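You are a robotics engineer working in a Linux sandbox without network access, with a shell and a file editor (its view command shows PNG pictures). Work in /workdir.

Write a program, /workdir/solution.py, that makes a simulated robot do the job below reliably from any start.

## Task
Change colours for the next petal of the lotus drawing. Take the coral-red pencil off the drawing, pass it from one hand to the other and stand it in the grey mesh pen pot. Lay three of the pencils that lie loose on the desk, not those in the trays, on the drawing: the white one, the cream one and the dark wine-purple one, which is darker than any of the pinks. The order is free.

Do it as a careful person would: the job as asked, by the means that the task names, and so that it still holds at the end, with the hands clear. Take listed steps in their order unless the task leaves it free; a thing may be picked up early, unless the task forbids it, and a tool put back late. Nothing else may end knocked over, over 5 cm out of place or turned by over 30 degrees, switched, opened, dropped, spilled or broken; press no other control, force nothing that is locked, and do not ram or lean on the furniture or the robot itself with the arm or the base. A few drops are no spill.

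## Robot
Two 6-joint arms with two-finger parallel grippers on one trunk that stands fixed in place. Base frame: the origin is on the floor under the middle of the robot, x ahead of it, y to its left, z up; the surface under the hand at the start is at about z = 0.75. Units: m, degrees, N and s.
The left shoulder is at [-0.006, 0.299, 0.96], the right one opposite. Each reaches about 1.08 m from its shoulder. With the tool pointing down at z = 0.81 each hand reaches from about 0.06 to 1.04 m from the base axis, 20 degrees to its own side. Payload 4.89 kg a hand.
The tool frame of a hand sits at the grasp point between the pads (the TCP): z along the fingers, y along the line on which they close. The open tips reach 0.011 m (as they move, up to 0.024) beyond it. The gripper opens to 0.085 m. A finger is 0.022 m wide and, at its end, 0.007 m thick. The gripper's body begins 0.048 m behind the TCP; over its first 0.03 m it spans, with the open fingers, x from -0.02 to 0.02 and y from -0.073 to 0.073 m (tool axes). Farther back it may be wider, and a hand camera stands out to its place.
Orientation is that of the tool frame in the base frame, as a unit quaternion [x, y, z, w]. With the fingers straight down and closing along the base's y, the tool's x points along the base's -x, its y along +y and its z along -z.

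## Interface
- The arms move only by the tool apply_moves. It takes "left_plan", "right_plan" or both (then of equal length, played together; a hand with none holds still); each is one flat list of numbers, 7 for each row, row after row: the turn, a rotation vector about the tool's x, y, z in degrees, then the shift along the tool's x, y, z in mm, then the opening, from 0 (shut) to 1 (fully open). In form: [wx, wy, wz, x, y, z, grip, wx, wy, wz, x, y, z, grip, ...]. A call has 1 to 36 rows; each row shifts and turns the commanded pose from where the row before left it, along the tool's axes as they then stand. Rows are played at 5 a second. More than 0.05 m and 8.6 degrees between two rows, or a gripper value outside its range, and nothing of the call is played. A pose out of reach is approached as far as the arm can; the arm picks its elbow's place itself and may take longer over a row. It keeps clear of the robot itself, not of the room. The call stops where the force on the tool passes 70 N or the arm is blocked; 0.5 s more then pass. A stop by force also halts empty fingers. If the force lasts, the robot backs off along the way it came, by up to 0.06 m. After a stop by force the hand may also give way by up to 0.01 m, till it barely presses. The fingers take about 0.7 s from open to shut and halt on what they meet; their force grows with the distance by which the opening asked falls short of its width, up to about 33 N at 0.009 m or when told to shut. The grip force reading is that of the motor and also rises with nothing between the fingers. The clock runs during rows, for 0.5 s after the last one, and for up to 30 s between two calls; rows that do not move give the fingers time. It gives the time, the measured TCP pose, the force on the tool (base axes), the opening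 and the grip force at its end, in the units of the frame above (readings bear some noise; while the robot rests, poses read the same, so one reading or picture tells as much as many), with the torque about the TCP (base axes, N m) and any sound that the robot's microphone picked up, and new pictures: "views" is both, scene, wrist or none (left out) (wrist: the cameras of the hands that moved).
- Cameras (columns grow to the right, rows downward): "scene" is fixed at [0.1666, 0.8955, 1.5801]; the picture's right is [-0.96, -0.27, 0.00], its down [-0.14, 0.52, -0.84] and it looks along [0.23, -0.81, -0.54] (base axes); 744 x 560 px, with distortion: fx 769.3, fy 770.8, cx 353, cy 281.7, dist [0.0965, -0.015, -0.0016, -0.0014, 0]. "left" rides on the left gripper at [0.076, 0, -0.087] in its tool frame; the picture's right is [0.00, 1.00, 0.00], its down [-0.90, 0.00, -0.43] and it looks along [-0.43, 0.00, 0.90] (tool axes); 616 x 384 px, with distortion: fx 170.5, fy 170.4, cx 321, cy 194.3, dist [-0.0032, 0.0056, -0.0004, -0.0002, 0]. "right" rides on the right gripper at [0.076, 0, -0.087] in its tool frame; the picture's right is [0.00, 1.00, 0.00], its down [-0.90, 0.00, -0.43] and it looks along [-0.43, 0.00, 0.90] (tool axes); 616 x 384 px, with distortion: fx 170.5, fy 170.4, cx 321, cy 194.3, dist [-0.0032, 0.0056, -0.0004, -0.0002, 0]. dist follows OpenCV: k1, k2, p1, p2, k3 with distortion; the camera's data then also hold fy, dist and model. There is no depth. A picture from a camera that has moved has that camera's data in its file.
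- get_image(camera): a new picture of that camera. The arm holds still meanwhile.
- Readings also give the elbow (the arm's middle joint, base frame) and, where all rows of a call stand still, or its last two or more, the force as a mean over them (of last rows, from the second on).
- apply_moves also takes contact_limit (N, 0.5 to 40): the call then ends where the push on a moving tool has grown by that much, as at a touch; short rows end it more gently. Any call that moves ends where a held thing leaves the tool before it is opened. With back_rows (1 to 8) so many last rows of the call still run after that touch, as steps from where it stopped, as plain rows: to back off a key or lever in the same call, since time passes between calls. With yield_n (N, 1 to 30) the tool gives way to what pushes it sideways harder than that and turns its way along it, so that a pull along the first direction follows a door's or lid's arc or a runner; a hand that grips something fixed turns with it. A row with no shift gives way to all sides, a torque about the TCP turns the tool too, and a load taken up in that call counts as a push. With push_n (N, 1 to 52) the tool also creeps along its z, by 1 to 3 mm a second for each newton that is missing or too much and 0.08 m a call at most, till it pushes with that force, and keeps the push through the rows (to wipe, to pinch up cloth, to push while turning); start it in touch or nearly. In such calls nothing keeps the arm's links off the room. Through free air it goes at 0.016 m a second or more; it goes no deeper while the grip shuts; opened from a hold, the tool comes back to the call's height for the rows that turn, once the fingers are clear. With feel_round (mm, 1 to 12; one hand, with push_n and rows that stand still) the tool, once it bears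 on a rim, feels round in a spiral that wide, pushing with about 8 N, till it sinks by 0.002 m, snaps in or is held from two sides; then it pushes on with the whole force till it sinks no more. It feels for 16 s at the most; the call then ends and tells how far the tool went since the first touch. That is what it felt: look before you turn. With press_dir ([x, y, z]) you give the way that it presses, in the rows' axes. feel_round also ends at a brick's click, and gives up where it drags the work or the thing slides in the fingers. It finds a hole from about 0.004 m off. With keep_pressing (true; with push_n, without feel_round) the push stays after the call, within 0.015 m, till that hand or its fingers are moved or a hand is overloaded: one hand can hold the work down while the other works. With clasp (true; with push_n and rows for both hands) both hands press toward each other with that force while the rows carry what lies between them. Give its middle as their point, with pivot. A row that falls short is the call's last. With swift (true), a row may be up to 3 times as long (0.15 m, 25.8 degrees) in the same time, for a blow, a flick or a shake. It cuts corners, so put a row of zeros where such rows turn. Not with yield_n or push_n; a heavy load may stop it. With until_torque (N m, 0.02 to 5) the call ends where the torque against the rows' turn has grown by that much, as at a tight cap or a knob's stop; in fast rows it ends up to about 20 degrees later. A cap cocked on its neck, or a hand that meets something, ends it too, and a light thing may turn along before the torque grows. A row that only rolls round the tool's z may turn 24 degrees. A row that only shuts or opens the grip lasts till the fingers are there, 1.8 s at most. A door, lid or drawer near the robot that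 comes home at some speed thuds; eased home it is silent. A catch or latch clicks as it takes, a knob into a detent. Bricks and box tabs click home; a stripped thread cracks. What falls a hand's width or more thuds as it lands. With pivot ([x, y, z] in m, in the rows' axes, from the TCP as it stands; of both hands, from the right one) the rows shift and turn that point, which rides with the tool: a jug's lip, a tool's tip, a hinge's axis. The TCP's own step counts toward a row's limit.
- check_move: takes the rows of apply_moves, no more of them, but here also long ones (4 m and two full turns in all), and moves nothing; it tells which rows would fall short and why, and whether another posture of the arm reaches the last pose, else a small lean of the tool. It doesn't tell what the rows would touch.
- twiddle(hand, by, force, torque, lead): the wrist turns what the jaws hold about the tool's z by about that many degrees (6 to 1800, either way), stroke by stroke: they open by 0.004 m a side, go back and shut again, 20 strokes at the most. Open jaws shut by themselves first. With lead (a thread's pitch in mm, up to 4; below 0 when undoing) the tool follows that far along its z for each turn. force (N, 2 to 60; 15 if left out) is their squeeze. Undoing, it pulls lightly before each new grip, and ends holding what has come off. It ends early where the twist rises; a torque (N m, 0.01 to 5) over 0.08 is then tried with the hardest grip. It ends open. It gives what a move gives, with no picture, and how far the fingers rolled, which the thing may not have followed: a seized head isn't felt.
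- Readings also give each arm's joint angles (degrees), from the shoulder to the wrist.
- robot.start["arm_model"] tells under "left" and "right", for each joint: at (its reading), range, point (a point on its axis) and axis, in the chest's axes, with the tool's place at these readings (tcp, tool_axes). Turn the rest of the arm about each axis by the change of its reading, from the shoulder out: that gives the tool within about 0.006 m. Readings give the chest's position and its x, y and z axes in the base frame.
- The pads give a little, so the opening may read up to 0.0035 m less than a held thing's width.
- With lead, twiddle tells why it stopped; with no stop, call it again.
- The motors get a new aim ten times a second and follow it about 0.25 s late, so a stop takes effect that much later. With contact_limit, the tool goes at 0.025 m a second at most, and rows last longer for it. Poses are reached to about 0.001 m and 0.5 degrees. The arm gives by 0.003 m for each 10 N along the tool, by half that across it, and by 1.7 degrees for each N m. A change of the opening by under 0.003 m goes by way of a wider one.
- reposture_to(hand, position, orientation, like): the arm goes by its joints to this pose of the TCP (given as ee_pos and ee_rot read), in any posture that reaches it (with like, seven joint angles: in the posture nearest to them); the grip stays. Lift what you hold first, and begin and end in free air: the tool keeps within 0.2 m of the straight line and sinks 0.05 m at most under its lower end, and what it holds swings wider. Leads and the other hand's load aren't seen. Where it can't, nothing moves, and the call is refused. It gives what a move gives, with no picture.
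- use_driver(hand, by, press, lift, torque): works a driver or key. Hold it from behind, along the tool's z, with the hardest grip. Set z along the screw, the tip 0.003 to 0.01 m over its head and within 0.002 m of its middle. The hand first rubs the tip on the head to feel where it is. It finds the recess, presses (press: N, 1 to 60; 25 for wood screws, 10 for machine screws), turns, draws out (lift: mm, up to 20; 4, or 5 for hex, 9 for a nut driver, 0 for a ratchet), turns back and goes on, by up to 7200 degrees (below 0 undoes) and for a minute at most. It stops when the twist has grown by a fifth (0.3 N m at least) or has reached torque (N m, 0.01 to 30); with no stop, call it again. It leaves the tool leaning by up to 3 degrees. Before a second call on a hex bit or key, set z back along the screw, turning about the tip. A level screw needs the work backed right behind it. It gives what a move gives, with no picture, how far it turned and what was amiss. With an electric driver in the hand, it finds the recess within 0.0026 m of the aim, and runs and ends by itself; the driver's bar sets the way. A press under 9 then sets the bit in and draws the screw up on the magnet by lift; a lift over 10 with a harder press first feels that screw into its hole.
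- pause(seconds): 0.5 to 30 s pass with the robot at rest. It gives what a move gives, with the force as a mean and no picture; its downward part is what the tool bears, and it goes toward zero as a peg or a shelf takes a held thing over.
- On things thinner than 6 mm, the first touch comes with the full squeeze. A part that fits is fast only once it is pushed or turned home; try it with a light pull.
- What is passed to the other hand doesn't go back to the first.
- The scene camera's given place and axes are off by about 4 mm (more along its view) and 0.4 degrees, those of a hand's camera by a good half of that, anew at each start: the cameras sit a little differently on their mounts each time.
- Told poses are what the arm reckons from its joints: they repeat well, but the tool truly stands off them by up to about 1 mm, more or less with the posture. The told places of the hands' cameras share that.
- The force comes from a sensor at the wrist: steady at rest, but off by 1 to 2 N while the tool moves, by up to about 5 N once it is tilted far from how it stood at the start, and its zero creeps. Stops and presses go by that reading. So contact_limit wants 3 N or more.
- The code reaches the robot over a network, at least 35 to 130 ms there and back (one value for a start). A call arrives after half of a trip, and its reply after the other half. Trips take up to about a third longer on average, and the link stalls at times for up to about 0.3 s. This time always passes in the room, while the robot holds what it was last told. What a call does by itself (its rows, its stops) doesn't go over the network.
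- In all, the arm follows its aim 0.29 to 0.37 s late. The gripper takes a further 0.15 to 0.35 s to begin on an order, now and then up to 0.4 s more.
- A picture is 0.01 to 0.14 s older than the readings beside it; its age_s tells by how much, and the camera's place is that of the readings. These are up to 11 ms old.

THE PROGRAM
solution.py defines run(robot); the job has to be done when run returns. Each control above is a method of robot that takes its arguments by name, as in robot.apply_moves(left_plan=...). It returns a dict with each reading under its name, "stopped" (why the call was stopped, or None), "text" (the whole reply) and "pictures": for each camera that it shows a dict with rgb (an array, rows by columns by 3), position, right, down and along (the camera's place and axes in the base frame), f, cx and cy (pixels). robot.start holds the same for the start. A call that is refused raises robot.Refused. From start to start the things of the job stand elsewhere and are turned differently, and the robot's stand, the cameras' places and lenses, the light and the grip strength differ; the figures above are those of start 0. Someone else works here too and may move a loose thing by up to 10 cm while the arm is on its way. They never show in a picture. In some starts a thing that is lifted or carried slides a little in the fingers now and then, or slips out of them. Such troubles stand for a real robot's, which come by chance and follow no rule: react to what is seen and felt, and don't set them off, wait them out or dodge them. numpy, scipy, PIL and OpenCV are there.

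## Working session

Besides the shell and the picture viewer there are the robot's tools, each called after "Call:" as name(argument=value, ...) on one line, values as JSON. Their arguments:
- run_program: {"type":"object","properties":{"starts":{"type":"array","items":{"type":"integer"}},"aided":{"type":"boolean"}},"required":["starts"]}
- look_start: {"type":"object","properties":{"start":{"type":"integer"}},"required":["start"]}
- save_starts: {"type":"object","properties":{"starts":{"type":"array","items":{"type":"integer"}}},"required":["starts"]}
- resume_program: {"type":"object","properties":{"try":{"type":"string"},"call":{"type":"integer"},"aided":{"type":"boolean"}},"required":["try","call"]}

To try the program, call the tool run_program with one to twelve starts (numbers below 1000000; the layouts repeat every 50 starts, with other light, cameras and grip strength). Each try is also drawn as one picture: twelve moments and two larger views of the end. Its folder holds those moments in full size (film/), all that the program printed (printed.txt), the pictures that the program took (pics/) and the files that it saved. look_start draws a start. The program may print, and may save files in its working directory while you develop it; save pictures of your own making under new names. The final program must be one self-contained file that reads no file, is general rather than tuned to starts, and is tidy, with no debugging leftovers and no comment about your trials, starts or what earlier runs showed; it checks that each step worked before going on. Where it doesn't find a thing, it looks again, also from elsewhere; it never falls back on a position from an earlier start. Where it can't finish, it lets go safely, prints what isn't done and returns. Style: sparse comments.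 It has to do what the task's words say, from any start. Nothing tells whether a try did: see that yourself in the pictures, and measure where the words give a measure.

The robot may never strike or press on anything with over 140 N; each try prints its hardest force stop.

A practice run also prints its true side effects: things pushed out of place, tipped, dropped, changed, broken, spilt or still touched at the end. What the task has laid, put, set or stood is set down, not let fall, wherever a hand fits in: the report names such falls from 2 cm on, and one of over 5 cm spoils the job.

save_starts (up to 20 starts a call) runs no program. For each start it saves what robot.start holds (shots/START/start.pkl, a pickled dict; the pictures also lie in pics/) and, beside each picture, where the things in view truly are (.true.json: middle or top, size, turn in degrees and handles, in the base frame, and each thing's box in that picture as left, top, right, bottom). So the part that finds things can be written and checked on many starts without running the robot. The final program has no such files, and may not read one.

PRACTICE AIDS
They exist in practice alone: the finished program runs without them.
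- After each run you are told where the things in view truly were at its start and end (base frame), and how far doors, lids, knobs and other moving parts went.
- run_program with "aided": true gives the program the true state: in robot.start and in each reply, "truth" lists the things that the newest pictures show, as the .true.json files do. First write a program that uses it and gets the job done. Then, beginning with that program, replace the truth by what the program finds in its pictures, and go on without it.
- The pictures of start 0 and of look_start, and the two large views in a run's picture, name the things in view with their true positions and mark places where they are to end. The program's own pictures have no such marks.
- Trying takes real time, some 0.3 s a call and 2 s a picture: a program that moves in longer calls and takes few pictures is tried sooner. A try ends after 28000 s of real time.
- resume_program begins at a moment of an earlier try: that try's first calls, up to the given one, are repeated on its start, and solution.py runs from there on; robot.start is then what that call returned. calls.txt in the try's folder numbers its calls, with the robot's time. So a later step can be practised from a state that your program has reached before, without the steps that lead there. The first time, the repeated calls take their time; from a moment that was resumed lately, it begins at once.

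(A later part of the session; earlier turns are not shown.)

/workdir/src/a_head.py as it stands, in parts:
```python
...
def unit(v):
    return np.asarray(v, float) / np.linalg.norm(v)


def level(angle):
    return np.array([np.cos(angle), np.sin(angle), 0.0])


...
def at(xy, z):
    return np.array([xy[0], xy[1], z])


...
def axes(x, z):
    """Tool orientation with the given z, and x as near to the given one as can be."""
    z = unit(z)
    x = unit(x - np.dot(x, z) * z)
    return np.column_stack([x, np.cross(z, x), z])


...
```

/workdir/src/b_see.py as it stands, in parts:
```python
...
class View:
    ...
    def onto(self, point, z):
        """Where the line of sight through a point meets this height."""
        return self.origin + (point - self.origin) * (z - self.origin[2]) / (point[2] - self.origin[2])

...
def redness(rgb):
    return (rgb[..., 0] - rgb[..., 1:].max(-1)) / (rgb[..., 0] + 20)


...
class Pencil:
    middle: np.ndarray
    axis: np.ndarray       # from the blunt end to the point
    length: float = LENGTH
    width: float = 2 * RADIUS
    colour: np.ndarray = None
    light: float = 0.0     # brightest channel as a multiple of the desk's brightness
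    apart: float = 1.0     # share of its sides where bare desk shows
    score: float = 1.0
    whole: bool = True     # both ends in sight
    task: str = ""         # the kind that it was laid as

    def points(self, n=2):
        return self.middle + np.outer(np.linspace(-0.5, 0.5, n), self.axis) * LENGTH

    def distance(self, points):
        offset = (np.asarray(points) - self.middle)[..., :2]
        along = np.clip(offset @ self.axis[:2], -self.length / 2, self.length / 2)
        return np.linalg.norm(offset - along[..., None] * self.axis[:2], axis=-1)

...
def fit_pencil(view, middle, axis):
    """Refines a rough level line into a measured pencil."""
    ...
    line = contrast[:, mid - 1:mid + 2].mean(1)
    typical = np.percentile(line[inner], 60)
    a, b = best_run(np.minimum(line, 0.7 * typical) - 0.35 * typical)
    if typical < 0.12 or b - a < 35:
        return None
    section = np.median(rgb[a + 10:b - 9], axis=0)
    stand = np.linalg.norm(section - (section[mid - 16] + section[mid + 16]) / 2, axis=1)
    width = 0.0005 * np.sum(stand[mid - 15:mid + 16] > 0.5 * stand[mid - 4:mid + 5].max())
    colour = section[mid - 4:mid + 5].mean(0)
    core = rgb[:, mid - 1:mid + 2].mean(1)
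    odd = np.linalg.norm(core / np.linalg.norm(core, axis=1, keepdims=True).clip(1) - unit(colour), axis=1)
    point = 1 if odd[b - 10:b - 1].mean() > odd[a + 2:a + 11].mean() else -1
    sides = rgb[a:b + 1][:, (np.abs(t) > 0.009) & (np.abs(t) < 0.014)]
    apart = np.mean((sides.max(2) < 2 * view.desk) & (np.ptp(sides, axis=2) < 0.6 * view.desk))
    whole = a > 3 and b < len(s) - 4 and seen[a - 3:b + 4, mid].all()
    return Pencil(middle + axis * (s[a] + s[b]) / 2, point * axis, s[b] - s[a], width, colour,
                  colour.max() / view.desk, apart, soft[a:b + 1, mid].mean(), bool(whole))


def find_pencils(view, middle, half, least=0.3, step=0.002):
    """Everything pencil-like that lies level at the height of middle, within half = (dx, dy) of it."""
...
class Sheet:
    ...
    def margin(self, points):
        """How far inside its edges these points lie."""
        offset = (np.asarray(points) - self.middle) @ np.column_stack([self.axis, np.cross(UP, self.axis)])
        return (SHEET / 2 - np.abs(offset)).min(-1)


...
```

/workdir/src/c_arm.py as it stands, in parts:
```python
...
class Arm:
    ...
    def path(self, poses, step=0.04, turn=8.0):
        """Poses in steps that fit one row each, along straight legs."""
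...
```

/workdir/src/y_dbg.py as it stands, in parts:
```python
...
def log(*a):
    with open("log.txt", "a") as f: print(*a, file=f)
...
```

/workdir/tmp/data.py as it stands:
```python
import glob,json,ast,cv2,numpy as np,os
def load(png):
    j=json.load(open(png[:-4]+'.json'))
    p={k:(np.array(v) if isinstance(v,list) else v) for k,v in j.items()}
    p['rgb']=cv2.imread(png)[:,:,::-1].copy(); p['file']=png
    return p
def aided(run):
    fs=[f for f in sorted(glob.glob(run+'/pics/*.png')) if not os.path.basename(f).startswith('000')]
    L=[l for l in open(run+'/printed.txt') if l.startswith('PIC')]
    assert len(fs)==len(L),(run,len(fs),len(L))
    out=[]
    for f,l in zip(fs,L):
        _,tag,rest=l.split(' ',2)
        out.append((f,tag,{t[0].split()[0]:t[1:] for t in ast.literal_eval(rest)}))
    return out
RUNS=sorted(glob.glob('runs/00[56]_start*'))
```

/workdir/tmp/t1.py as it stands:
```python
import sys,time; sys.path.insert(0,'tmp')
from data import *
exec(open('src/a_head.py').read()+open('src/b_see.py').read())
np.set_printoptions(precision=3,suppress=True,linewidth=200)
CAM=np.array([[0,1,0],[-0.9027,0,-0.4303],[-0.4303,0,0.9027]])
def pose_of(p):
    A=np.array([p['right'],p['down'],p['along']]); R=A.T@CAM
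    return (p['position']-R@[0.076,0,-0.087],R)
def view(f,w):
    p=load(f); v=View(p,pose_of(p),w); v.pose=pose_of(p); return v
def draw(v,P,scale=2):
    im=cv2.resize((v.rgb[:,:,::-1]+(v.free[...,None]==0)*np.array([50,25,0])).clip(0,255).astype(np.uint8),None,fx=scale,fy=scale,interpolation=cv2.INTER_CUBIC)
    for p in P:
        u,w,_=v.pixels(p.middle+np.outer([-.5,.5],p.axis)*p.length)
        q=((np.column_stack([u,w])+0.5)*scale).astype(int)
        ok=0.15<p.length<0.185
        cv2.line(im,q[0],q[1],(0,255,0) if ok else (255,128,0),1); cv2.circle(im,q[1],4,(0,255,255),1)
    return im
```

```bash
cd /workdir/runs && for s in 10 21; do echo == $s; grep -v "^  \|^pot .*0\.[0-3][0-9]*$" 008_start$s/log.txt | cut -c 1-170 | head -32; done; echo == 0; grep "^sheet\|^over" 008_start0/log.txt | cut -c 1-150 | head -12;  echo == 17; grep "^sheet\|^over" 008_start17/log.txt | cut -c 1-150 | head -24
```

```text
== 10
PIC 1 left 4.1 0.0851 [0.4144 0.2827 1.0007]
pot [0.584  0.2704 0.756 ] 0.72
pot [0.584  0.2704 0.756 ] 0.72
PIC 2 left 6.4 0.0851 [0.5773 0.2719 1.0062]
pot [0.5831 0.271  0.756 ] 0.7
pot [0.5831 0.271  0.756 ] 0.7
PIC 3 right 14.3 0.0851 [ 0.8707 -0.1239  1.0345]
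sheet Sheet(middle=array([ 0.898, -0.12 ,  0.772]), axis=array([0.9848, 0.1736, 0.    ]), score=0.897429733098267)
PIC 4 right 17.8 0.0851 [ 0.7665 -0.1293  0.9925]
PIC 5 right 20.6 0.0851 [ 0.6161 -0.1307  0.9932]
pot [0.5885 0.268  0.756 ] 0.61
PIC 6 right 23.0 0.0851 [ 0.4665 -0.1313  0.9929]
pot [0.5871 0.2676 0.756 ] 0.66
PIC 7 right 27.2 0.0851 [ 0.9027 -0.2119  0.9262]
pot [ 1.1731 -0.634   0.756 ] 0.5
PIC 8 right 30.2 0.0224 [ 0.8804 -0.2143  0.8368]
aim red [ 0.877 -0.215  0.776] 75° L166 w8.0 c[203  58  68] h0.07 l4.80 a0.26 s0.87 W [ 0.88   -0.2149  0.7964] 0.022
stop 34.0 stopped in row 11 (right hand): the force on the tool changed by as much as was asked; the commanded pose now lies on the row's li 0.0851 0.0224
touch [-0.0006  0.0003 -0.0005]
PIC 9 right 45.0 0.0076 [ 0.5004 -0.1655  0.8761]
PIC 10 left 45.0 0.0451 [ 0.5    -0.0303  0.9806]
offer [ 0.085 -0.087] 0.8080156114366319 -0.0015769230769230769 0.5384615384615385
TROUBLE 58.3 the pot is out of reach
TROUBLE 59.3 the pot is out of reach
TROUBLE 60.2 the pot is out of reach
TROUBLE 61.2 the pot is out of reach
TROUBLE 62.2 the pot is out of reach
TROUBLE 63.2 the pot is out of reach
TROUBLE 64.2 the pot is out of reach
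stop 73.7 stopped in row 23 (left hand): the force on the tool changed by as much as was asked; the commanded pose now lies on the row's lin 0.0076 0.0297
PIC 11 right 82.3 0.0848 [ 0.5746 -0.34    0.8872]
PIC 12 right 84.8 0.0221 [ 0.5198 -0.3483  0.8141]
== 21
PIC 1 left 3.8 0.0851 [0.4138 0.2826 1.0002]
pot [0.4214 0.3955 0.756 ] 0.64
pot [0.4214 0.3955 0.756 ] 0.64
PIC 2 left 5.3 0.0851 [0.4151 0.3957 1.0076]
pot [0.4219 0.3943 0.756 ] 0.64
pot [0.4219 0.3943 0.756 ] 0.64
PIC 3 right 11.3 0.0851 [ 0.8715 -0.1234  1.0322]
sheet Sheet(middle=array([ 0.946, -0.075,  0.772]), axis=array([0.9848, 0.1736, 0.    ]), score=0.9695298000536464)
PIC 4 right 12.9 0.0851 [ 0.8721 -0.1038  1.0543]
sheet Sheet(middle=array([ 0.949, -0.075,  0.772]), axis=array([0.9848, 0.1736, 0.    ]), score=0.9225373235778156)
PIC 5 right 16.0 0.0851 [ 0.7662 -0.1298  0.9926]
PIC 6 right 18.5 0.0851 [ 0.6162 -0.1306  0.9933]
PIC 7 right 20.9 0.0851 [ 0.4662 -0.129   0.9936]
PIC 8 right 25.0 0.0851 [ 0.9551 -0.1623  0.9249]
pot [ 1.2269 -0.5885  0.756 ] 0.52
PIC 9 right 28.2 0.0224 [ 0.9301 -0.1686  0.8356]
aim red [ 0.931 -0.167  0.776] 76° L165 w7.5 c[208  53  65] h0.07 l5.10 a0.26 s0.87 W [ 0.9306 -0.1688  0.7964] 0.022
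stop 31.8 stopped in row 11 (right hand): the force on the tool changed by as much as was asked; the commanded pose now lies on the row's li 0.0851 0.0224
touch [0.0003 0.0003 0.001 ]
PIC 10 right 43.2 0.0077 [ 0.4998 -0.1658  0.8737]
PIC 11 left 43.2 0.0451 [ 0.4995 -0.0296  0.9798]
offer [ 0.082 -0.09 ] 0.9765605926513672 3.097720492815727e-20 -0.14285714285714288
TROUBLE 55.7 the pot is out of reach
TROUBLE 56.6 the pot is out of reach
TROUBLE 57.5 the pot is out of reach
TROUBLE 58.4 the pot is out of reach
TROUBLE 59.4 the pot is out of reach
TROUBLE 60.2 the pot is out of reach
TROUBLE 61.1 the pot is out of reach
stop 68.7 stopped in row 23 (left hand): the force on the tool changed by as much as was asked; the commanded pose now lies on the row's lin 0.0077 0.0301
PIC 12 right 78.4 0.0851 [ 0.6265 -0.3778  0.8868]
PIC 13 right 81.4 0.0218 [ 0.5716 -0.3843  0.814 ]
== 0
sheet Sheet(middle=array([ 0.847, -0.123,  0.772]), axis=array([0.9877, 0.1564, 0.    ]), score=0.5745634704158882)
sheet Sheet(middle=array([ 0.847, -0.123,  0.772]), axis=array([0.9848, 0.1736, 0.    ]), score=0.65276276008991)
over [ 0.8175 -0.1282  0.7964] Sheet(middle=array([ 0.841, -0.123,  0.772]), axis=array([0.9816, 0.1908, 0.    ]), score=0.29259483541102643)
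sheet Sheet(middle=array([ 0.844, -0.123,  0.772]), axis=array([0.9816, 0.1908, 0.    ]), score=0.6230118147063469)
over [ 0.8222 -0.168   0.7964] Sheet(middle=array([ 0.841, -0.12 ,  0.772]), axis=array([0.9781, 0.2079, 0.    ]), score=0.362271085834824)
over [ 0.8069 -0.0895  0.7964] Sheet(middle=array([ 0.841, -0.135,  0.772]), axis=array([0.9925, 0.1219, 0.    ]), score=0.3101090445865083)
sheet Sheet(middle=array([ 0.844, -0.126,  0.772]), axis=array([0.9816, 0.1908, 0.    ]), score=0.5588873665543587)
sheet Sheet(middle=array([ 0.844, -0.126,  0.772]), axis=array([0.9816, 0.1908, 0.    ]), score=0.545863593418877)
sheet Sheet(middle=array([ 0.847, -0.123,  0.772]), axis=array([0.9848, 0.1736, 0.    ]), score=0.4895135766661685)
sheet Sheet(middle=array([ 0.844, -0.126,  0.772]), axis=array([0.9816, 0.1908, 0.    ]), score=0.5541746862883868)
sheet Sheet(middle=array([ 0.859, -0.151,  0.772]), axis=array([ 0.9986, -0.0523, -0.    ]), score=0.23521063358239477)
sheet Sheet(middle=array([ 0.844, -0.126,  0.772]), axis=array([0.9848, 0.1736, 0.    ]), score=0.4653229248921425)
== 17
sheet Sheet(middle=array([ 0.943, -0.126,  0.772]), axis=array([0.9848, 0.1736, 0.    ]), score=0.6089698352451366)
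sheet Sheet(middle=array([ 0.943, -0.126,  0.772]), axis=array([0.9848, 0.1736, 0.    ]), score=0.6215207636580935)
over [ 0.9135 -0.1312  0.7964] Sheet(middle=array([ 0.937, -0.12 ,  0.772]), axis=array([0.9703, 0.2419, 0.    ]), score=0.300111983644002)
sheet Sheet(middle=array([ 0.94 , -0.126,  0.772]), axis=array([0.9848, 0.1736, 0.    ]), score=0.5701478272586915)
sheet Sheet(middle=array([ 0.94 , -0.126,  0.772]), axis=array([0.9848, 0.1736, 0.    ]), score=0.6003815464972299)
over [ 0.9174 -0.1706  0.7964] Sheet(middle=array([ 0.937, -0.117,  0.772]), axis=array([0.9781, 0.2079, 0.    ]), score=0.4195770931897567)
over [ 0.8937 -0.0936  0.7964] Sheet(middle=array([ 0.94 , -0.138,  0.772]), axis=array([0.9945, 0.1045, 0.    ]), score=0.40858503051068334)
sheet Sheet(middle=array([ 0.94 , -0.126,  0.772]), axis=array([0.9848, 0.1736, 0.    ]), score=0.596331199365382)
sheet Sheet(middle=array([ 0.94 , -0.126,  0.772]), axis=array([0.9848, 0.1736, 0.    ]), score=0.570823826772199)
sheet Sheet(middle=array([ 0.943, -0.126,  0.772]), axis=array([0.9848, 0.1736, 0.    ]), score=0.6049369954148037)
sheet Sheet(middle=array([ 0.943, -0.126,  0.772]), axis=array([0.9848, 0.1736, 0.    ]), score=0.5874826383372522)
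sheet Sheet(middle=array([ 0.946, -0.16 ,  0.772]), axis=array([0.9903, 0.1392, 0.    ]), score=0.22582681480909222)
sheet Sheet(middle=array([ 0.949, -0.12 ,  0.772]), axis=array([0.9877, 0.1564, 0.    ]), score=0.48319254908960074)
sheet Sheet(middle=array([ 0.943, -0.126,  0.772]), axis=array([0.9848, 0.1736, 0.    ]), score=0.5666320894068009)
sheet Sheet(middle=array([ 0.899, -0.132,  0.772]), axis=array([0.9848, 0.1736, 0.    ]), score=0.09738076212267355)
sheet Sheet(middle=array([ 0.191, -0.859,  0.772]), axis=array([1., 0., 0.]), score=0.0)
sheet Sheet(middle=array([ 0.191, -0.339,  0.772]), axis=array([1., 0., 0.]), score=0.0)
sheet Sheet(middle=array([ 0.94 , -0.126,  0.772]), axis=array([0.9848, 0.1736, 0.    ]), score=0.6174821835186383)
```

```bash
cd /workdir/runs && echo == 1; grep -B8 -A16 TROUBLE 008_start1/log.txt | grep -v "^pot" | cut -c 1-250; echo == 5;  grep -B8 -A16 TROUBLE 008_start5/log.txt | grep -v "^pot"| cut -c 1-170; for s in 3 8; do echo == $s; grep -v "^pot\|^stop\|map red\|near red" 008_start$s/log.txt | cut -c 1-130 | head -75 | tail -62; done
```

```text
== 1
  near red [ 0.831 -0.325  0.754] 3° L200 w9.0 c[105  22  24] h0.03 l3.82 a0.61 s0.81 part False
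  near red [ 0.95  -0.287  0.754] -156° L114 w8.0 c[106  21  24] h0.03 l3.88 a0.48 s0.78 W False
  near red [ 0.901 -0.414  0.754] 93° L176 w13.0 c[76  5  7] h0.03 l2.76 a0.58 s0.56 W False
PIC 9 right 32.2 0.022 [ 0.8301 -0.2184  0.8365]
aim red [ 0.829 -0.219  0.776] -105° L164 w8.0 c[194  57  66] h0.07 l4.90 a0.26 s0.87 W [ 0.8294 -0.2186  0.7964] 0.022
stop 36.1 stopped in row 11 (right hand): the force on the tool changed by as much as was asked; the commanded pose now lies on the row's li 0.0853 0.022
touch [ 0.0002 -0.0001  0.0008]
stop 42.6 stopped in row 10 (right hand): the held thing left the tool; the commanded pose is now the measured one 0.0853 0.0
TROUBLE 42.6 the pencil slipped out of the right hand
PIC 10 right 48.6 0.0853 [ 0.6479 -0.1513  0.9629]
  near red [ 0.655 -0.131  0.754] -89° L166 w7.0 c[209 100 108] h0.07 l4.42 a1.00 s0.87 W True
  near red [ 0.607 -0.122  0.754] 89° L166 w7.0 c[184  57  76] h0.15 l3.88 a0.91 s0.85 W False
  near red [ 0.818 -0.329  0.754] 3° L162 w10.0 c[165  35  39] h0.03 l3.49 a0.53 s0.67 part False
PIC 11 right 50.5 0.0853 [ 0.7058 -0.1059  0.8877]
  near red [ 0.655 -0.129  0.754] 91° L168 w6.0 c[192  63  72] h0.07 l5.40 a1.00 s0.91 W True
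  near red [ 0.607 -0.121  0.754] 89° L166 w5.5 c[169  35  58] h0.17 l4.78 a0.95 s0.89 W False
PIC 12 right 53.9 0.0216 [ 0.6546 -0.1296  0.814 ]
aim red [ 0.655 -0.13   0.754] 91° L166 w6.0 c[172  35  45] h0.07 l5.99 a1.00 s0.92 W [ 0.655  -0.1291  0.7744] 0.022
stop 57.9 stopped in row 11 (right hand): the force on the tool changed by as much as was asked; the commanded pose now lies on the row's li 0.0853 0.0216
touch [ 0.0003  0.0008 -0.0003]
PIC 13 right 67.9 0.0076 [ 0.5008 -0.1664  0.876 ]
PIC 14 left 67.9 0.0454 [ 0.5003 -0.0302  0.98  ]
offer [ 0.085 -0.087] 0.8613154093424479 -0.0026206896551724153 0.3103448275862069
== 5
PIC 16 right 98.7 0.0076 [ 0.8208 -0.0784  0.8166]
over [ 0.8205 -0.0772  0.7964] Sheet(middle=array([ 0.847, -0.072,  0.772]), axis=array([0.9816, 0.1908, 0.    ]), score=0.43292641239106916)
stop 101.9 stopped in row 12 (right hand): the force on the tool changed by as much as was asked; the commanded pose now lies on the row's li 0.0851 0.0076
down 0.0010999999999999899 0.0076
PIC 17 right 105.9 0.0215 [ 0.8207 -0.0765  0.8581]
laid pale [ 0.83  -0.074  0.776] -172° L99 w9.0 c[236 212 195] h-0.73 l5.24 a0.00 s0.50 W
PIC 18 right 106.8 0.0215 [ 0.7902 -0.0831  0.8565]
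laid None
TROUBLE 106.8 the pencil does not show on the drawing
PIC 19 right 111.6 0.0851 [ 0.8657 -0.0574  0.9625]
  near red [ 0.841 -0.282  0.754] -177° L186 w7.5 c[164  36  38] h0.02 l3.58 a0.52 s0.73 part False
  near red [ 1.049 -0.299  0.754] 113° L176 w11.5 c[199  40  44] h0.02 l4.35 a0.50 s0.71 part False
PIC 20 right 113.5 0.0851 [ 0.8756 -0.0646  0.909 ]
  near pale [ 0.881 -0.119  0.776] 10° L82 w5.0 c[176 162 128] h-2.39 l4.26 a0.00 s0.79 W False
  near red [ 1.051 -0.301  0.754] -67° L180 w11.0 c[189  37  41] h0.03 l4.57 a0.59 s0.74 part False
PIC 21 right 116.0 0.0215 [ 0.8244 -0.088   0.8361]
aim pale [ 0.827 -0.087  0.776] 11° L166 w5.5 c[164 149 144] h-0.34 l4.06 a0.00 s0.78 W [ 0.8244 -0.0879  0.7964] 0.022
stop 119.6 stopped in row 10 (right hand): the force on the tool changed by as much as was asked; the commanded pose now lies on the row's li 0.0851 0.0215
touch [0.0002 0.0001 0.0009]
PIC 22 right 124.4 0.0079 [ 0.8208 -0.0768  0.8165]
over [ 0.8205 -0.0772  0.7964] Sheet(middle=array([ 0.847, -0.078,  0.772]), axis=array([0.9781, 0.2079, 0.    ]), score=0.4284988138545686)
stop 127.5 stopped in row 12 (right hand): the force on the tool changed by as much as was asked; the commanded pose now lies on the row's li 0.0851 0.0079
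down 0.0017000000000000348 0.0079
== 3
touch [0.0004 0.0002 0.0012]
PIC 9 right 43.2 0.0076 [ 0.5003 -0.1677  0.8766]
PIC 10 left 43.2 0.0452 [ 0.4993 -0.0295  0.9793]
offer [ 0.084 -0.088] 0.9123093287150065 -0.002703703703703705 -0.6666666666666667
detour left 4 -0.002 [ 0.5008 -0.102   0.9127] [0.5767 0.3204 1.0119]
PIC 11 left 61.2 0.0076 [0.5751 0.3207 1.0136]
entry [[ 0.0017  0.      0.1559]
 [-0.0002  0.     -0.0161]] [ 0.0036 -0.0026 -0.0018] [0.     0.3746 0.9272]
stood -0.001659266148825511
PIC 12 left 77.8 0.0853 [0.5737 0.2348 1.0071]
PIC 13 left 79.9 0.0853 [0.5729 0.2296 1.0063]
standing [0.5841 0.2517 0.8272] [0.1079 0.6122 0.7833] 1.0
PIC 14 right 86.6 0.0848 [ 0.5535 -0.2186  0.8876]
  near pale [ 0.502 -0.239  0.754] -117° L171 w7.0 c[249 247 244] h-1.27 l3.51 a1.00 s0.89 W True
  near wine [ 0.431 -0.108  0.754] -19° L166 w6.5 c[158  48  88] h0.37 l2.23 a1.00 s0.77 W False
PIC 15 right 89.1 0.022 [ 0.5009 -0.239   0.8142]
aim pale [ 0.502 -0.239  0.754] -117° L171 w6.5 c[214 210 207] h-0.66 l4.24 a1.00 s0.92 W [ 0.5016 -0.239   0.7744] 0.022
touch [ 0.0007  0.0015 -0.0001]
PIC 16 right 101.1 0.0076 [ 0.869  -0.1299  0.8161]
over [ 0.8685 -0.1282  0.7964] Sheet(middle=array([ 0.898, -0.123,  0.772]), axis=array([0.9877, 0.1564, 0.    ]), score=0.5531260
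down 0.0013999999999999568 0.0076
PIC 17 right 107.9 0.0216 [ 0.8691 -0.1276  0.8566]
laid pale [ 0.871 -0.132  0.776] 10° L165 w5.5 c[141 134 133] h-0.16 l4.36 a0.01 s0.73 W
PIC 18 right 109.7 0.0853 [ 0.8891 -0.1273  1.033 ]
sheet Sheet(middle=array([ 0.898, -0.123,  0.772]), axis=array([0.9848, 0.1736, 0.    ]), score=0.8466303945124897)
PIC 19 right 113.1 0.0853 [ 0.7662 -0.3491  0.9927]
PIC 20 right 116.7 0.0853 [ 0.617  -0.3497  0.9924]
PIC 21 right 119.2 0.0853 [ 0.4659 -0.35    0.993 ]
PIC 22 left 126.1 0.0853 [0.465  0.0495 0.9928]
PIC 23 left 128.3 0.0853 [0.6069 0.0503 0.9932]
  map pale [ 0.868 -0.134  0.776] 10° L166 w6.5 c[197 185 179] h-0.47 l4.16 a0.00 s0.77 W
  map pale [ 0.64  -0.76   0.754] -82° L140 w9.5 c[217 212 207] h-0.96 l4.06 a1.00 s0.91 W
  map pale [0.396 0.215 0.754] -168° L149 w7.5 c[190 179 155] h-2.09 l3.59 a0.99 s0.89 W
  map wine [ 0.432 -0.115  0.754] -19° L171 w7.5 c[128  48  75] h0.34 l2.41 a1.00 s0.76 W
  map wine [ 0.678 -0.4    0.754] 97° L96 w8.5 c[156  92 109] h0.27 l2.96 a1.00 s0.79 W
PIC 24 right 137.4 0.0853 [ 0.8894 -0.1279  1.0337]
sheet Sheet(middle=array([ 0.898, -0.123,  0.772]), axis=array([0.9848, 0.1736, 0.    ]), score=0.8482251630604132)
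PIC 25 right 140.7 0.0853 [0.7661 0.0505 0.994 ]
PIC 26 right 144.0 0.0853 [0.6177 0.0503 0.9925]
PIC 27 right 146.5 0.0853 [0.4657 0.0499 0.9924]
PIC 28 left 152.6 0.0853 [0.4661 0.4497 0.993 ]
PIC 29 left 154.8 0.0853 [0.6065 0.4496 0.9923]
  map wine [ 0.433 -0.108  0.754] -19° L168 w6.0 c[135  48  79] h0.36 l2.51 a1.00 s0.79 W
  map pale [0.394 0.211 0.754] 12° L153 w8.5 c[221 206 176] h-1.88 l3.33 a0.98 s0.88 W
PIC 30 right 163.2 0.0853 [0.4213 0.2606 0.889 ]
  near pale [0.396 0.219 0.754] 12° L147 w6.5 c[205 186 152] h-1.82 l3.51 a0.99 s0.90 W False
PIC 31 right 165.2 0.0853 [0.4148 0.251  1.0062]
  near pale [0.394 0.218 0.754] 12° L153 w6.5 c[184 169 140] h-1.84 l3.44 a0.99 s0.90 W True
PIC 32 right 168.1 0.0853 [0.4187 0.2679 0.8869]
  near pale [0.394 0.218 0.754] 12° L153 w6.0 c[191 176 145] h-2.08 l3.78 a0.98 s0.90 W True
PIC 33 right 170.8 0.022 [0.3939 0.218  0.8139]
aim pale [0.394 0.219 0.754] -168° L154 w6.5 c[187 173 143] h-2.04 l3.47 a0.99 s0.90 W [0.3937 0.218  0.7744] 0.022
touch [0.0001 0.     0.0001]
PIC 34 right 183.5 0.0076 [ 0.8754 -0.1687  0.8151]
over [ 0.8754 -0.1676  0.7964] Sheet(middle=array([ 0.898, -0.12 ,  0.772]), axis=array([0.9848, 0.1736, 0.    ]), score=0.5746732
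down 0.0016000000000000458 0.0076
PIC 35 right 190.5 0.0216 [ 0.8753 -0.168   0.8575]
laid pale [ 0.877 -0.17   0.776] -170° L178 w6.5 c[130 120  97] h-2.50 l3.80 a0.00 s0.82 W
PIC 36 right 193.8 0.0853 [ 0.4751 -0.0712  0.8843]
  near wine [ 0.431 -0.108  0.754] -19° L168 w4.5 c[129  39  73] h0.38 l2.61 a1.00 s0.81 W True
PIC 37 right 196.7 0.0224 [ 0.4313 -0.1073  0.8146]
aim wine [ 0.433 -0.107  0.754] -19° L168 w7.5 c[131  28  67] h0.37 l2.26 a1.00 s0.78 W [ 0.4312 -0.1077  0.7744] 0.022
== 8
touch [-0.0003  0.0004  0.002 ]
PIC 9 right 40.9 0.0077 [ 0.4999 -0.1641  0.8763]
PIC 10 left 40.9 0.0451 [ 0.4999 -0.03    0.9794]
offer [ 0.083 -0.089] 0.9802701738145616 0.0008928571428571428 1.4198904827962128e-17
detour left 4 -0.002 [ 0.5004 -0.0964  0.9122] [0.5145 0.4631 1.0122]
PIC 11 left 59.5 0.0077 [0.5147 0.4631 1.0129]
entry [[ 0.0007  0.      0.1561]
 [-0.0001  0.     -0.0159]] [ 0.0006  0.0003 -0.0009] [0.     0.3746 0.9272]
stood -0.0008878831527217177
PIC 12 left 75.5 0.0851 [0.5084 0.3784 1.0078]
PIC 13 left 77.8 0.0851 [0.5094 0.3712 1.0055]
standing [0.5157 0.3937 0.8287] [0.     0.5991 0.8007] 1.0
PIC 14 right 83.9 0.0851 [ 0.5945 -0.1976  0.8866]
  near pale [ 0.543 -0.217  0.754] 114° L170 w7.0 c[253 252 242] h-7.90 l3.28 a1.00 s0.89 W True
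PIC 15 right 88.3 0.0221 [ 0.5421 -0.2165  0.8148]
aim pale [ 0.54  -0.217  0.754] 114° L173 w7.5 c[236 229 226] h-0.44 l3.80 a1.00 s0.90 W [ 0.5427 -0.2169  0.7744] 0.022
touch [-0.      0.0005  0.0006]
PIC 16 right 99.0 0.0077 [ 0.8721 -0.0805  0.8165]
over [ 0.8714 -0.0797  0.7964] Sheet(middle=array([ 0.898, -0.075,  0.772]), axis=array([0.9877, 0.1564, 0.    ]), score=0.4806975
down 0.0021999999999999797 0.0077
PIC 17 right 105.9 0.0218 [ 0.8721 -0.0798  0.8567]
laid pale [ 0.873 -0.081  0.776] 9° L165 w5.5 c[156 147 148] h0.07 l4.24 a0.00 s0.77 W
PIC 18 right 109.3 0.0851 [0.4964 0.1795 0.8867]
  near pale [0.463 0.136 0.754] -115° L166 w6.5 c[222 208 179] h-2.18 l3.69 a1.00 s0.90 W True
PIC 19 right 111.6 0.0221 [0.4641 0.1357 0.815 ]
aim pale [0.464 0.137 0.754] -115° L168 w6.5 c[226 212 180] h-2.24 l4.23 a1.00 s0.91 W [0.4631 0.1359 0.7744] 0.022
touch [-0.0006 -0.0001  0.0009]
PIC 20 right 123.3 0.0077 [ 0.8768 -0.1204  0.8146]
over [ 0.8776 -0.1192  0.7964] Sheet(middle=array([ 0.898, -0.069,  0.772]), axis=array([0.9848, 0.1736, 0.    ]), score=0.4990299
down 0.0021999999999999797 0.0077
PIC 21 right 130.0 0.0218 [ 0.8774 -0.1201  0.8576]
laid pale [ 0.886 -0.123  0.776] 10° L168 w7.5 c[156 143 119] h-1.84 l4.29 a0.00 s0.79 W
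PIC 22 right 133.7 0.0851 [ 0.3842 -0.1252  0.884 ]
  near wine [ 0.343 -0.164  0.754] 82° L168 w5.5 c[146  51  87] h0.37 l2.42 a0.97 s0.79 W True
PIC 23 right 135.8 0.0221 [ 0.3438 -0.1628  0.8151]
aim wine [ 0.344 -0.162  0.754] 82° L168 w6.0 c[182  64 107] h0.36 l2.49 a0.98 s0.79 W [ 0.3433 -0.164   0.7744] 0.022
touch [ 0.0005 -0.0006  0.0004]
PIC 24 right 147.7 0.0077 [ 0.8662 -0.0416  0.8144]
over [ 0.8651 -0.0402  0.7964] Sheet(middle=array([ 0.898, -0.078,  0.772]), axis=array([0.9962, 0.0872, 0.    ]), score=0.3413463
PIC 25 right 149.7 0.0077 [ 0.8913 -0.0788  1.0331]
sheet Sheet(middle=array([ 0.901, -0.069,  0.772]), axis=array([0.9877, 0.1564, 0.    ]), score=0.5815523149557429)
PIC 26 right 151.0 0.0077 [ 0.8928 -0.0727  1.0322]
sheet Sheet(middle=array([ 0.901, -0.069,  0.772]), axis=array([0.9877, 0.1564, 0.    ]), score=0.5784406026925148)
PIC 27 right 152.7 0.0077 [ 0.8707 -0.1232  1.0333]
sheet Sheet(middle=array([ 0.898, -0.072,  0.772]), axis=array([0.9877, 0.1564, 0.    ]), score=0.6050334072888433)
down 0.0025000000000000577 0.0077
PIC 28 right 162.0 0.0218 [ 0.862  -0.0379  0.8568]
laid wine [ 0.865 -0.039  0.776] 9° L170 w7.5 c[119  39  69] h0.37 l2.54 a0.00 s0.91 W
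PIC 29 right 163.8 0.0848 [ 0.8884 -0.0753  1.0327]
sheet Sheet(middle=array([ 0.901, -0.069,  0.772]), axis=array([0.9877, 0.1564, 0.    ]), score=0.6934647907028044)
PIC 30 right 166.0 0.0218 [ 0.8713 -0.0736  0.8571]
laid pale [ 0.873 -0.081  0.776] -171° L168 w5.0 c[165 157 155] h-0.15 l4.16 a0.00 s0.76 W
PIC 31 right 167.2 0.0218 [ 0.8776 -0.1128  0.8575]
laid other [ 0.906 -0.103  0.776] 11° L152 w12.0 c[216 184 206] h0.70 l6.19 a0.09 s0.46 W
PIC 32 right 168.3 0.0218 [ 0.8477 -0.1183  0.8576]
laid pale [ 0.891 -0.105  0.776] 11° L94 w14.5 c[261 256 242] h-3.06 l5.83 a0.11 s0.52 W
PIC 33 right 169.6 0.0218 [ 0.8654 -0.0346  0.8563]
laid wine [ 0.863 -0.039  0.776] -171° L165 w7.5 c[128  41  74] h0.37 l2.52 a0.00 s0.90 W
PIC 34 right 171.5 0.0851 [ 0.8933 -0.0731  1.0328]
sheet Sheet(middle=array([ 0.901, -0.069,  0.772]), axis=array([0.9877, 0.1564, 0.    ]), score=0.7012538089518444)
PIC 35 right 175.0 0.0851 [ 0.7665 -0.3491  0.9921]
PIC 36 right 177.5 0.0851 [ 0.6163 -0.3505  0.9934]
```

```bash
cd /workdir && cat >> tmp/t1.py <<'EOF'
def pics(run):
    fs=[f for f in sorted(glob.glob(run+'/pics/*.png')) if not os.path.basename(f).startswith('000')]
    L=[l.split() for l in open(run+'/log.txt') if l.startswith('PIC')]
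    assert len(fs)==len(L),(run,len(fs),len(L))
    return {int(l[1]):(f,float(l[4])) for f,l in zip(fs,L)}
def pv(run,n): return view(*pics('runs/'+run)[n])
EOF
cat > tmp/t5.py <<'EOF'
from t1 import *
ims=[]
for r,n in (('008_start3',30),('008_start0',3),('008_start10',7),('008_start5',17)):
    v=pv(r,n); print(v.desk); ims.append(draw(v,[],1.5))
cv2.imwrite('tmp/m.png',np.vstack([np.hstack(ims[:2]),np.hstack(ims[2:])]))
EOF
python3 tmp/t5.py; grep -B2 "^sheet" runs/008_start0/log.txt | head -8
```

```text
58.40755081176758
37.77685546875
31.94612693786621
45.11865234375
PIC 3 right 15.8 0.0852 [ 0.8726 -0.1256  1.0332]
pot [ 0.8605 -0.3836  0.756 ] 0.34
sheet Sheet(middle=array([ 0.847, -0.123,  0.772]), axis=array([0.9877, 0.1564, 0.    ]), score=0.5745634704158882)
PIC 4 right 17.2 0.0852 [ 0.8382 -0.1261  1.0314]
pot [ 0.8616 -0.3812  0.756 ] 0.37
sheet Sheet(middle=array([ 0.847, -0.123,  0.772]), axis=array([0.9848, 0.1736, 0.    ]), score=0.65276276008991)
--
PIC 18 right 105.9 0.0075 [ 0.8379 -0.1253  1.0326]
```

View /workdir/tmp/m.png

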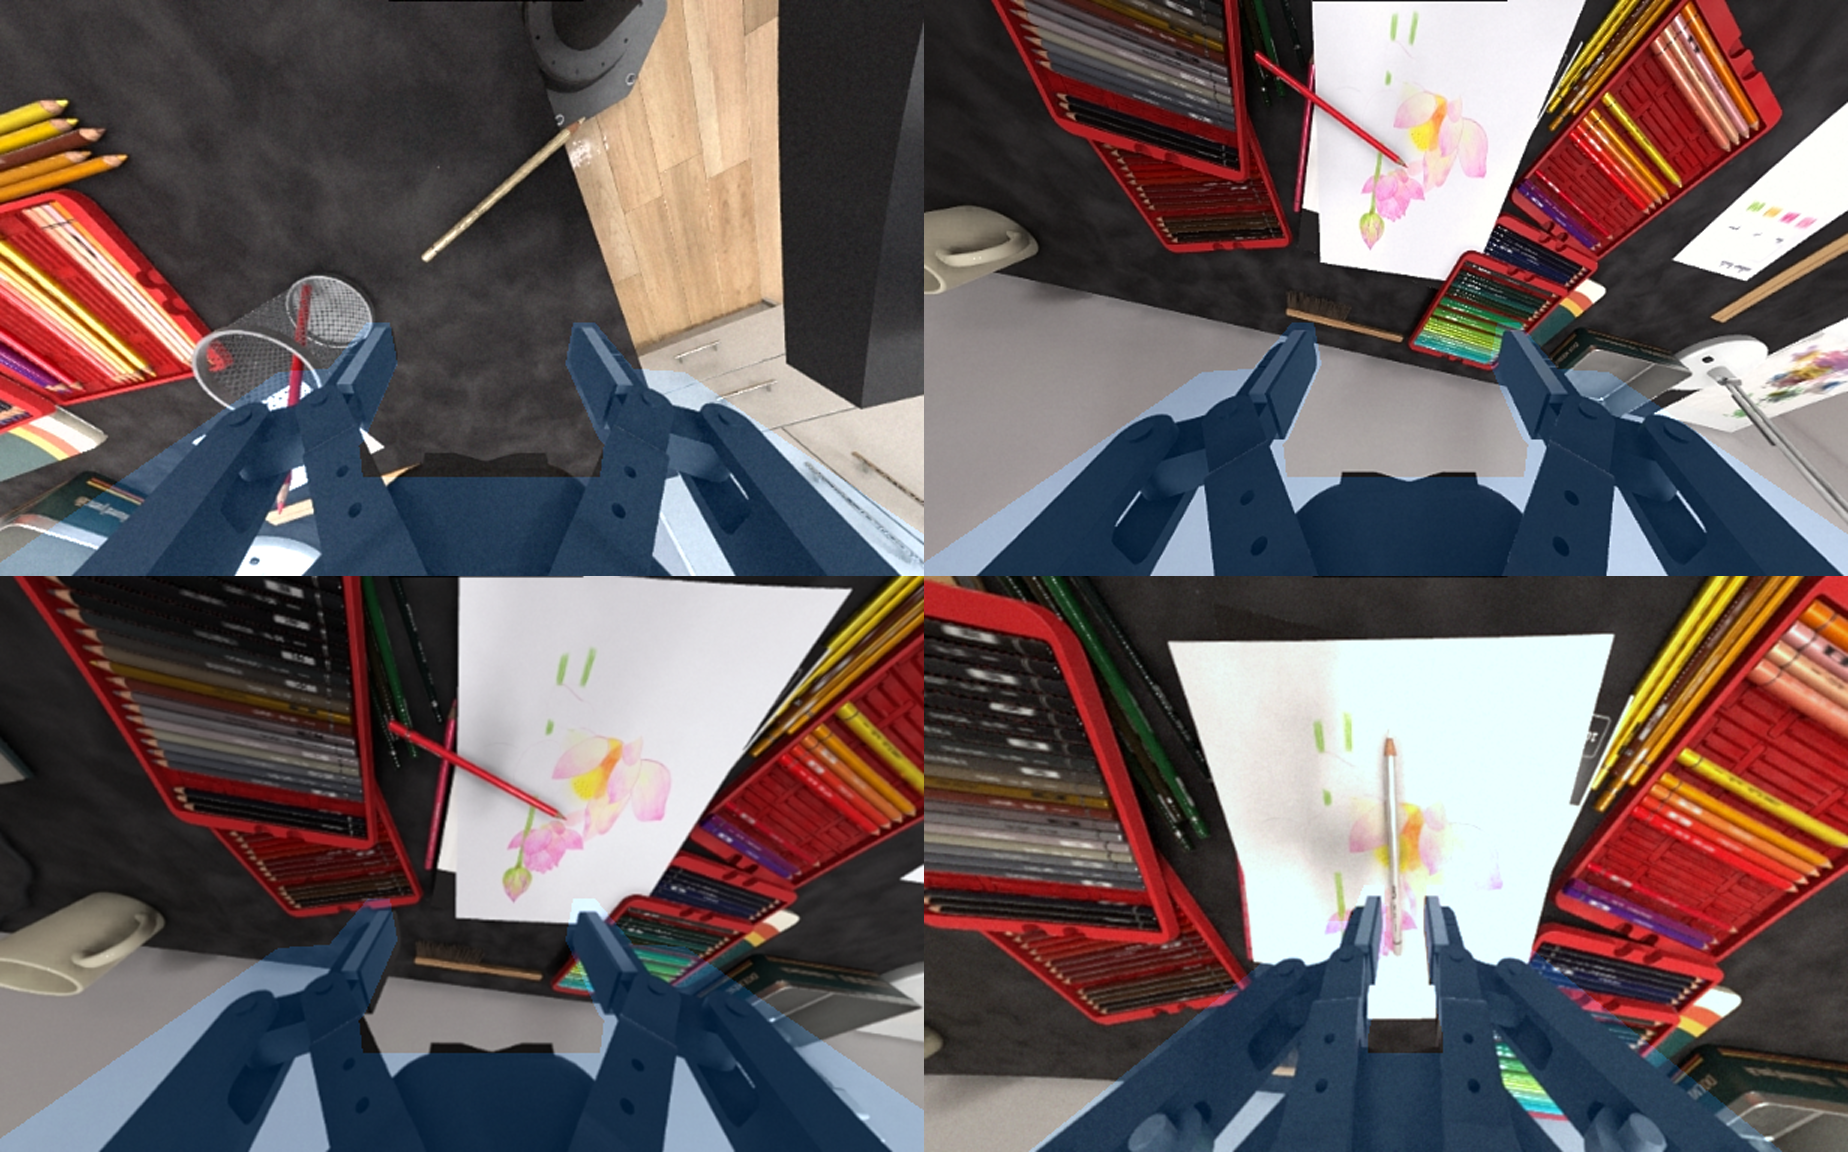

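```bash
cd /workdir && python3 - <<'EOF'
s=open('src/b_see.py').read()
s=s.replace('''    colour = section[mid - 4:mid + 5].mean(0)
    core = rgb[:, mid - 1:mid + 2].mean(1)
    odd = np.linalg.norm(core / np.linalg.norm(core, axis=1, keepdims=True).clip(1) - unit(colour), axis=1)
    point = 1 if odd[b - 10:b - 1].mean() > odd[a + 2:a + 11].mean() else -1
''','''    colour = section[mid - 4:mid + 5].mean(0)
    purity = redness(section[mid - 7:mid + 8]).max()
    core = rgb[:, mid - 2:mid + 3].mean(1)
    tan = (core[:, 1] - core[:, 2]) / (core[:, 0] + 20) - (colour[1] - colour[2]) / (colour[0] + 20)
    wood = [np.sort(np.abs(tan[max(end - 9, 0):end + 9]))[-4:].mean() for end in (a + 5, b - 5)]
    point = 1 if wood[1] > wood[0] else -1
''')
s=s.replace('''                  colour.max() / view.desk, apart, soft[a:b + 1, mid].mean(), bool(whole))''','''                  colour.max() / view.desk, purity, max(wood), apart, soft[a:b + 1, mid].mean(), bool(whole))''')
s=s.replace('''    apart: float = 1.0 ''','''    purity: float = 0.0    # redness beside the glint
    wood: float = 0.0      # how clearly the sharpened end shows
    apart: float = 1.0 ''')
open('src/b_see.py','w').write(s)
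EOF
cat > tmp/t6.py <<'EOF'
import pickle
from t1 import *
out=[]
D={'fuchsia':(0.586,-0.106),'carmine':(0.607,-0.12),'magenta':(0.602,-0.438),'rose':(0.628,-0.43),'stump':(0.589,-0.76)}
for run in sorted(glob.glob('runs/00[78]_*')):
    st=int(run.split('start')[1]); T={}
    for j in glob.glob(f'shots/{st}/pics/*.true.json'):
        for t in json.load(open(j))['things']: T[t['name'].split()[0]]=t
    dx=T['neon']['centre'][0]-0.829; dy=T['neon']['centre'][1]+0.215
    sheet=Sheet(np.array([0.846+dx,-0.122+dy,0.772]),level(np.radians(10)),1)
    for n,(f,w) in list(pics(run).items())[:26]:
        v=view(f,w)
        if w<0.08 : continue
        for p in find_pencils(v,at(v.origin+v.axes[2]*0.1,0.754),(0.25,0.4)):
            r=v.onto(p.middle,0.776)
            if sheet.margin(r)>0: p=fit_pencil(v,r,p.axis)
            if not p or p.score<0.55: continue
            name='?'; dirok=None
            for k in('white','cream','mulberry','neon'):
                if k in T and p.distance(T[k]['centre'])<0.012 and abs(p.axis@level(np.radians(T[k]['yaw'])))>0.98: name=k; dirok=p.axis@level(np.radians(T[k]['yaw']))
            for k,c in D.items():
                if p.distance(np.array([c[0]+dx,c[1]+dy,0]))<0.007 and abs(p.axis[1])>0.97: name=k
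            out.append((run,n,name,p.__dict__,v.origin,dirok,p.middle-[dx,dy,0]))
pickle.dump(out,open('tmp/stats.pkl','wb'))
EOF
time python3 tmp/t6.py
cat > tmp/t7.py <<'EOF'
import pickle
from t1 import *
out=pickle.load(open('tmp/stats.pkl','rb'))
np.set_printoptions(precision=2)
q=lambda x:np.percentile(x,[0,5,50,95,100])
for name in ['white','cream','stump','mulberry','fuchsia','magenta','rose','carmine','neon']:
  for close in(0,1):
    O=[o for o in out if o[2]==name and (np.linalg.norm(o[4]-o[3]['middle'])<0.3)==close and o[3]['whole'] and o[3]['length']>0.13 and o[3]['light']>1.5]
    S=[Pencil(**o[3]) for o in O]
    if not S: continue
    print(name,close,len(S),'light',q([s.light for s in S]),*(['pur',q([s.purity for s in S]),'hue',q([s.hue for s in S])] if name not in('white','cream','stump') else ['len',q([s.length*100 for s in S]),'w',q([s.width*1000 for s in S]),'min/max',q([s.colour.min()/s.colour.max() for s in S])]),'wood',q([s.wood for s in S])[[0,2]],'dir',np.mean([o[5]<0 for o in O if o[5] is not None] or [0]).round(2))
for kind in('pale','wine','red'):
    print(kind)
    for o in out:
        p=Pencil(**o[3])
        if o[2]=='?' and p.kind==kind and p.apart>0.45 and p.middle[2]<0.77 and p.length>0.12 and p.width<0.0105 and p.whole and(kind!='red' or p.wood>0.08): print('  ',o[0][9:],o[1],o[6],'L%.0f w%.1f l%.1f h%.2f pur%.2f wood%.2f a%.2f s%.2f'%(p.length*1000,p.width*1000,p.light,p.hue,p.purity,p.wood,p.apart,p.score))
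EOF
python3 tmp/t7.py | cut -c 1-200 | head -70
```

```text
white 0 25 light [3.28 3.43 3.84 4.18 4.33] len [16.65 16.83 17.25 17.55 17.85] w [5.5 6.  6.5 8.  9.5] min/max [0.95 0.95 0.96 0.97 0.98] wood [0.05 0.09] dir 1.0
white 1 13 light [3.16 3.23 3.64 3.98 4.13] len [16.8  16.8  17.1  17.55 17.55] w [6.5 6.5 7.  7.5 7.5] min/max [0.91 0.94 0.98 0.99 0.99] wood [0.07 0.11] dir 1.0
cream 0 58 light [3.18 3.34 3.81 4.76 5.22] len [14.7  16.33 16.8  17.4  17.7 ] w [5.  5.5 6.5 8.5 9.5] min/max [0.73 0.76 0.83 0.89 0.92] wood [0.04 0.08] dir 0.6
cream 1 12 light [3.34 3.49 3.86 4.88 4.96] len [16.35 16.43 16.8  17.02 17.1 ] w [5.  5.  6.  6.5 6.5] min/max [0.75 0.76 0.78 0.83 0.85] wood [0.08 0.11] dir 0.58
stump 0 6 light [3.62 3.67 3.92 4.06 4.08] len [13.8  13.8  13.88 14.18 14.25] w [ 9.5   9.5  10.   11.25 11.5 ] min/max [0.94 0.94 0.95 0.98 0.98] wood [0.01 0.02] dir 0.0
mulberry 0 35 light [2.02 2.05 2.3  2.65 2.97] pur [0.34 0.36 0.4  0.44 0.45] hue [0.33 0.34 0.36 0.38 0.38] wood [0.1 0.3] dir 0.91
mulberry 1 12 light [2.23 2.25 2.41 2.51 2.52] pur [0.37 0.38 0.42 0.43 0.43] hue [0.35 0.35 0.37 0.37 0.38] wood [0.32 0.34] dir 1.0
fuchsia 0 66 light [3.   3.08 3.84 4.8  5.2 ] pur [0.38 0.39 0.44 0.49 0.51] hue [0.32 0.34 0.36 0.41 0.47] wood [0.24 0.29] dir 0.0
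fuchsia 1 6 light [3.39 3.41 4.41 5.4  5.47] pur [0.41 0.42 0.46 0.5  0.5 ] hue [0.38 0.38 0.39 0.44 0.44] wood [0.27 0.34] dir 0.0
magenta 0 41 light [2.65 2.9  3.13 3.76 3.91] pur [0.21 0.22 0.26 0.29 0.3 ] hue [0.59 0.59 0.61 0.68 0.72] wood [0.41 0.47] dir 0.0
magenta 1 4 light [2.96 2.99 3.22 3.39 3.41] pur [0.23 0.23 0.24 0.24 0.24] hue [0.65 0.66 0.69 0.72 0.72] wood [0.45 0.46] dir 0.0
rose 0 41 light [3.02 3.34 3.88 4.5  4.59] pur [0.18 0.19 0.25 0.29 0.32] hue [0.27 0.28 0.3  0.38 0.53] wood [0.15 0.2 ] dir 0.0
rose 1 1 light [3.75 3.75 3.75 3.75 3.75] pur [0.2 0.2 0.2 0.2 0.2] hue [0.4 0.4 0.4 0.4 0.4] wood [0.19 0.19] dir 0.0
carmine 0 64 light [2.49 2.61 3.46 4.35 4.63] pur [0.45 0.54 0.6  0.65 0.67] hue [0.1  0.12 0.13 0.16 0.17] wood [0.13 0.17] dir 0.0
carmine 1 5 light [3.27 3.32 4.52 4.8  4.82] pur [0.61 0.62 0.65 0.66 0.67] hue [0.14 0.14 0.16 0.17 0.17] wood [0.17 0.24] dir 0.0
neon 0 31 light [4.03 4.45 4.83 5.41 5.54] pur [0.47 0.52 0.6  0.66 0.68] hue [0.04 0.05 0.07 0.08 0.08] wood [0.06 0.11] dir 0.84
neon 1 13 light [5.6  5.7  6.17 6.52 6.54] pur [0.63 0.64 0.66 0.67 0.67] hue [0.06 0.06 0.07 0.08 0.08] wood [0.11 0.14] dir 0.62
pale
wine
red
   start2 11 [0.41 0.31 0.75] L134 w8.5 l2.7 h0.06 pur0.69 wood0.19 a0.46 s0.81
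   start0 6 [ 0.8  -0.53  0.75] L150 w9.0 l3.1 h0.02 pur0.72 wood0.24 a0.49 s0.66
   start1 10 [ 0.65 -0.13  0.75] L166 w7.5 l4.4 h0.07 pur0.47 wood0.12 a1.00 s0.87
   start1 11 [ 0.66 -0.13  0.75] L168 w6.0 l5.4 h0.08 pur0.61 wood0.15 a1.00 s0.91
   start1 16 [0.41 0.23 0.75] L164 w9.5 l2.9 h0.07 pur0.72 wood0.19 a0.57 s0.79
   start10 15 [0.45 0.23 0.75] L166 w8.5 l4.0 h0.06 pur0.66 wood0.10 a1.00 s0.85
   start13 13 [0.4  0.47 0.75] L162 w10.0 l2.8 h0.06 pur0.71 wood0.19 a0.58 s0.79
   start17 14 [0.4  0.47 0.75] L218 w10.0 l3.1 h0.07 pur0.69 wood0.16 a0.62 s0.77
   start21 26 [ 0.81 -0.51  0.75] L148 w9.0 l3.5 h0.00 pur0.70 wood0.23 a0.50 s0.75
   start24 8 [ 0.6  -0.12  0.75] L169 w6.0 l4.0 h0.15 pur0.63 wood0.21 a0.97 s0.87
   start24 8 [ 0.8  -0.51  0.75] L150 w8.5 l3.6 h-0.00 pur0.70 wood0.23 a0.50 s0.78
   start24 18 [0.6  0.16 0.75] L150 w10.0 l2.7 h0.06 pur0.65 wood0.17 a0.54 s0.78
   start3 12 [0.57 0.26 0.75] L148 w9.0 l2.8 h0.06 pur0.65 wood0.17 a0.50 s0.78
   start3 19 [ 0.88 -0.26  0.75] L166 w7.0 l3.9 h0.20 pur0.46 wood0.15 a0.96 s0.86
   start3 24 [0.8  0.21 0.75] L246 w7.0 l3.8 h0.03 pur0.66 wood0.11 a0.45 s0.75
   start6 11 [0.46 0.34 0.75] L147 w10.0 l2.6 h0.07 pur0.69 wood0.19 a0.52 s0.80
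real	2m9.807s
user	2m0.666s
sys	0m27.904s
```

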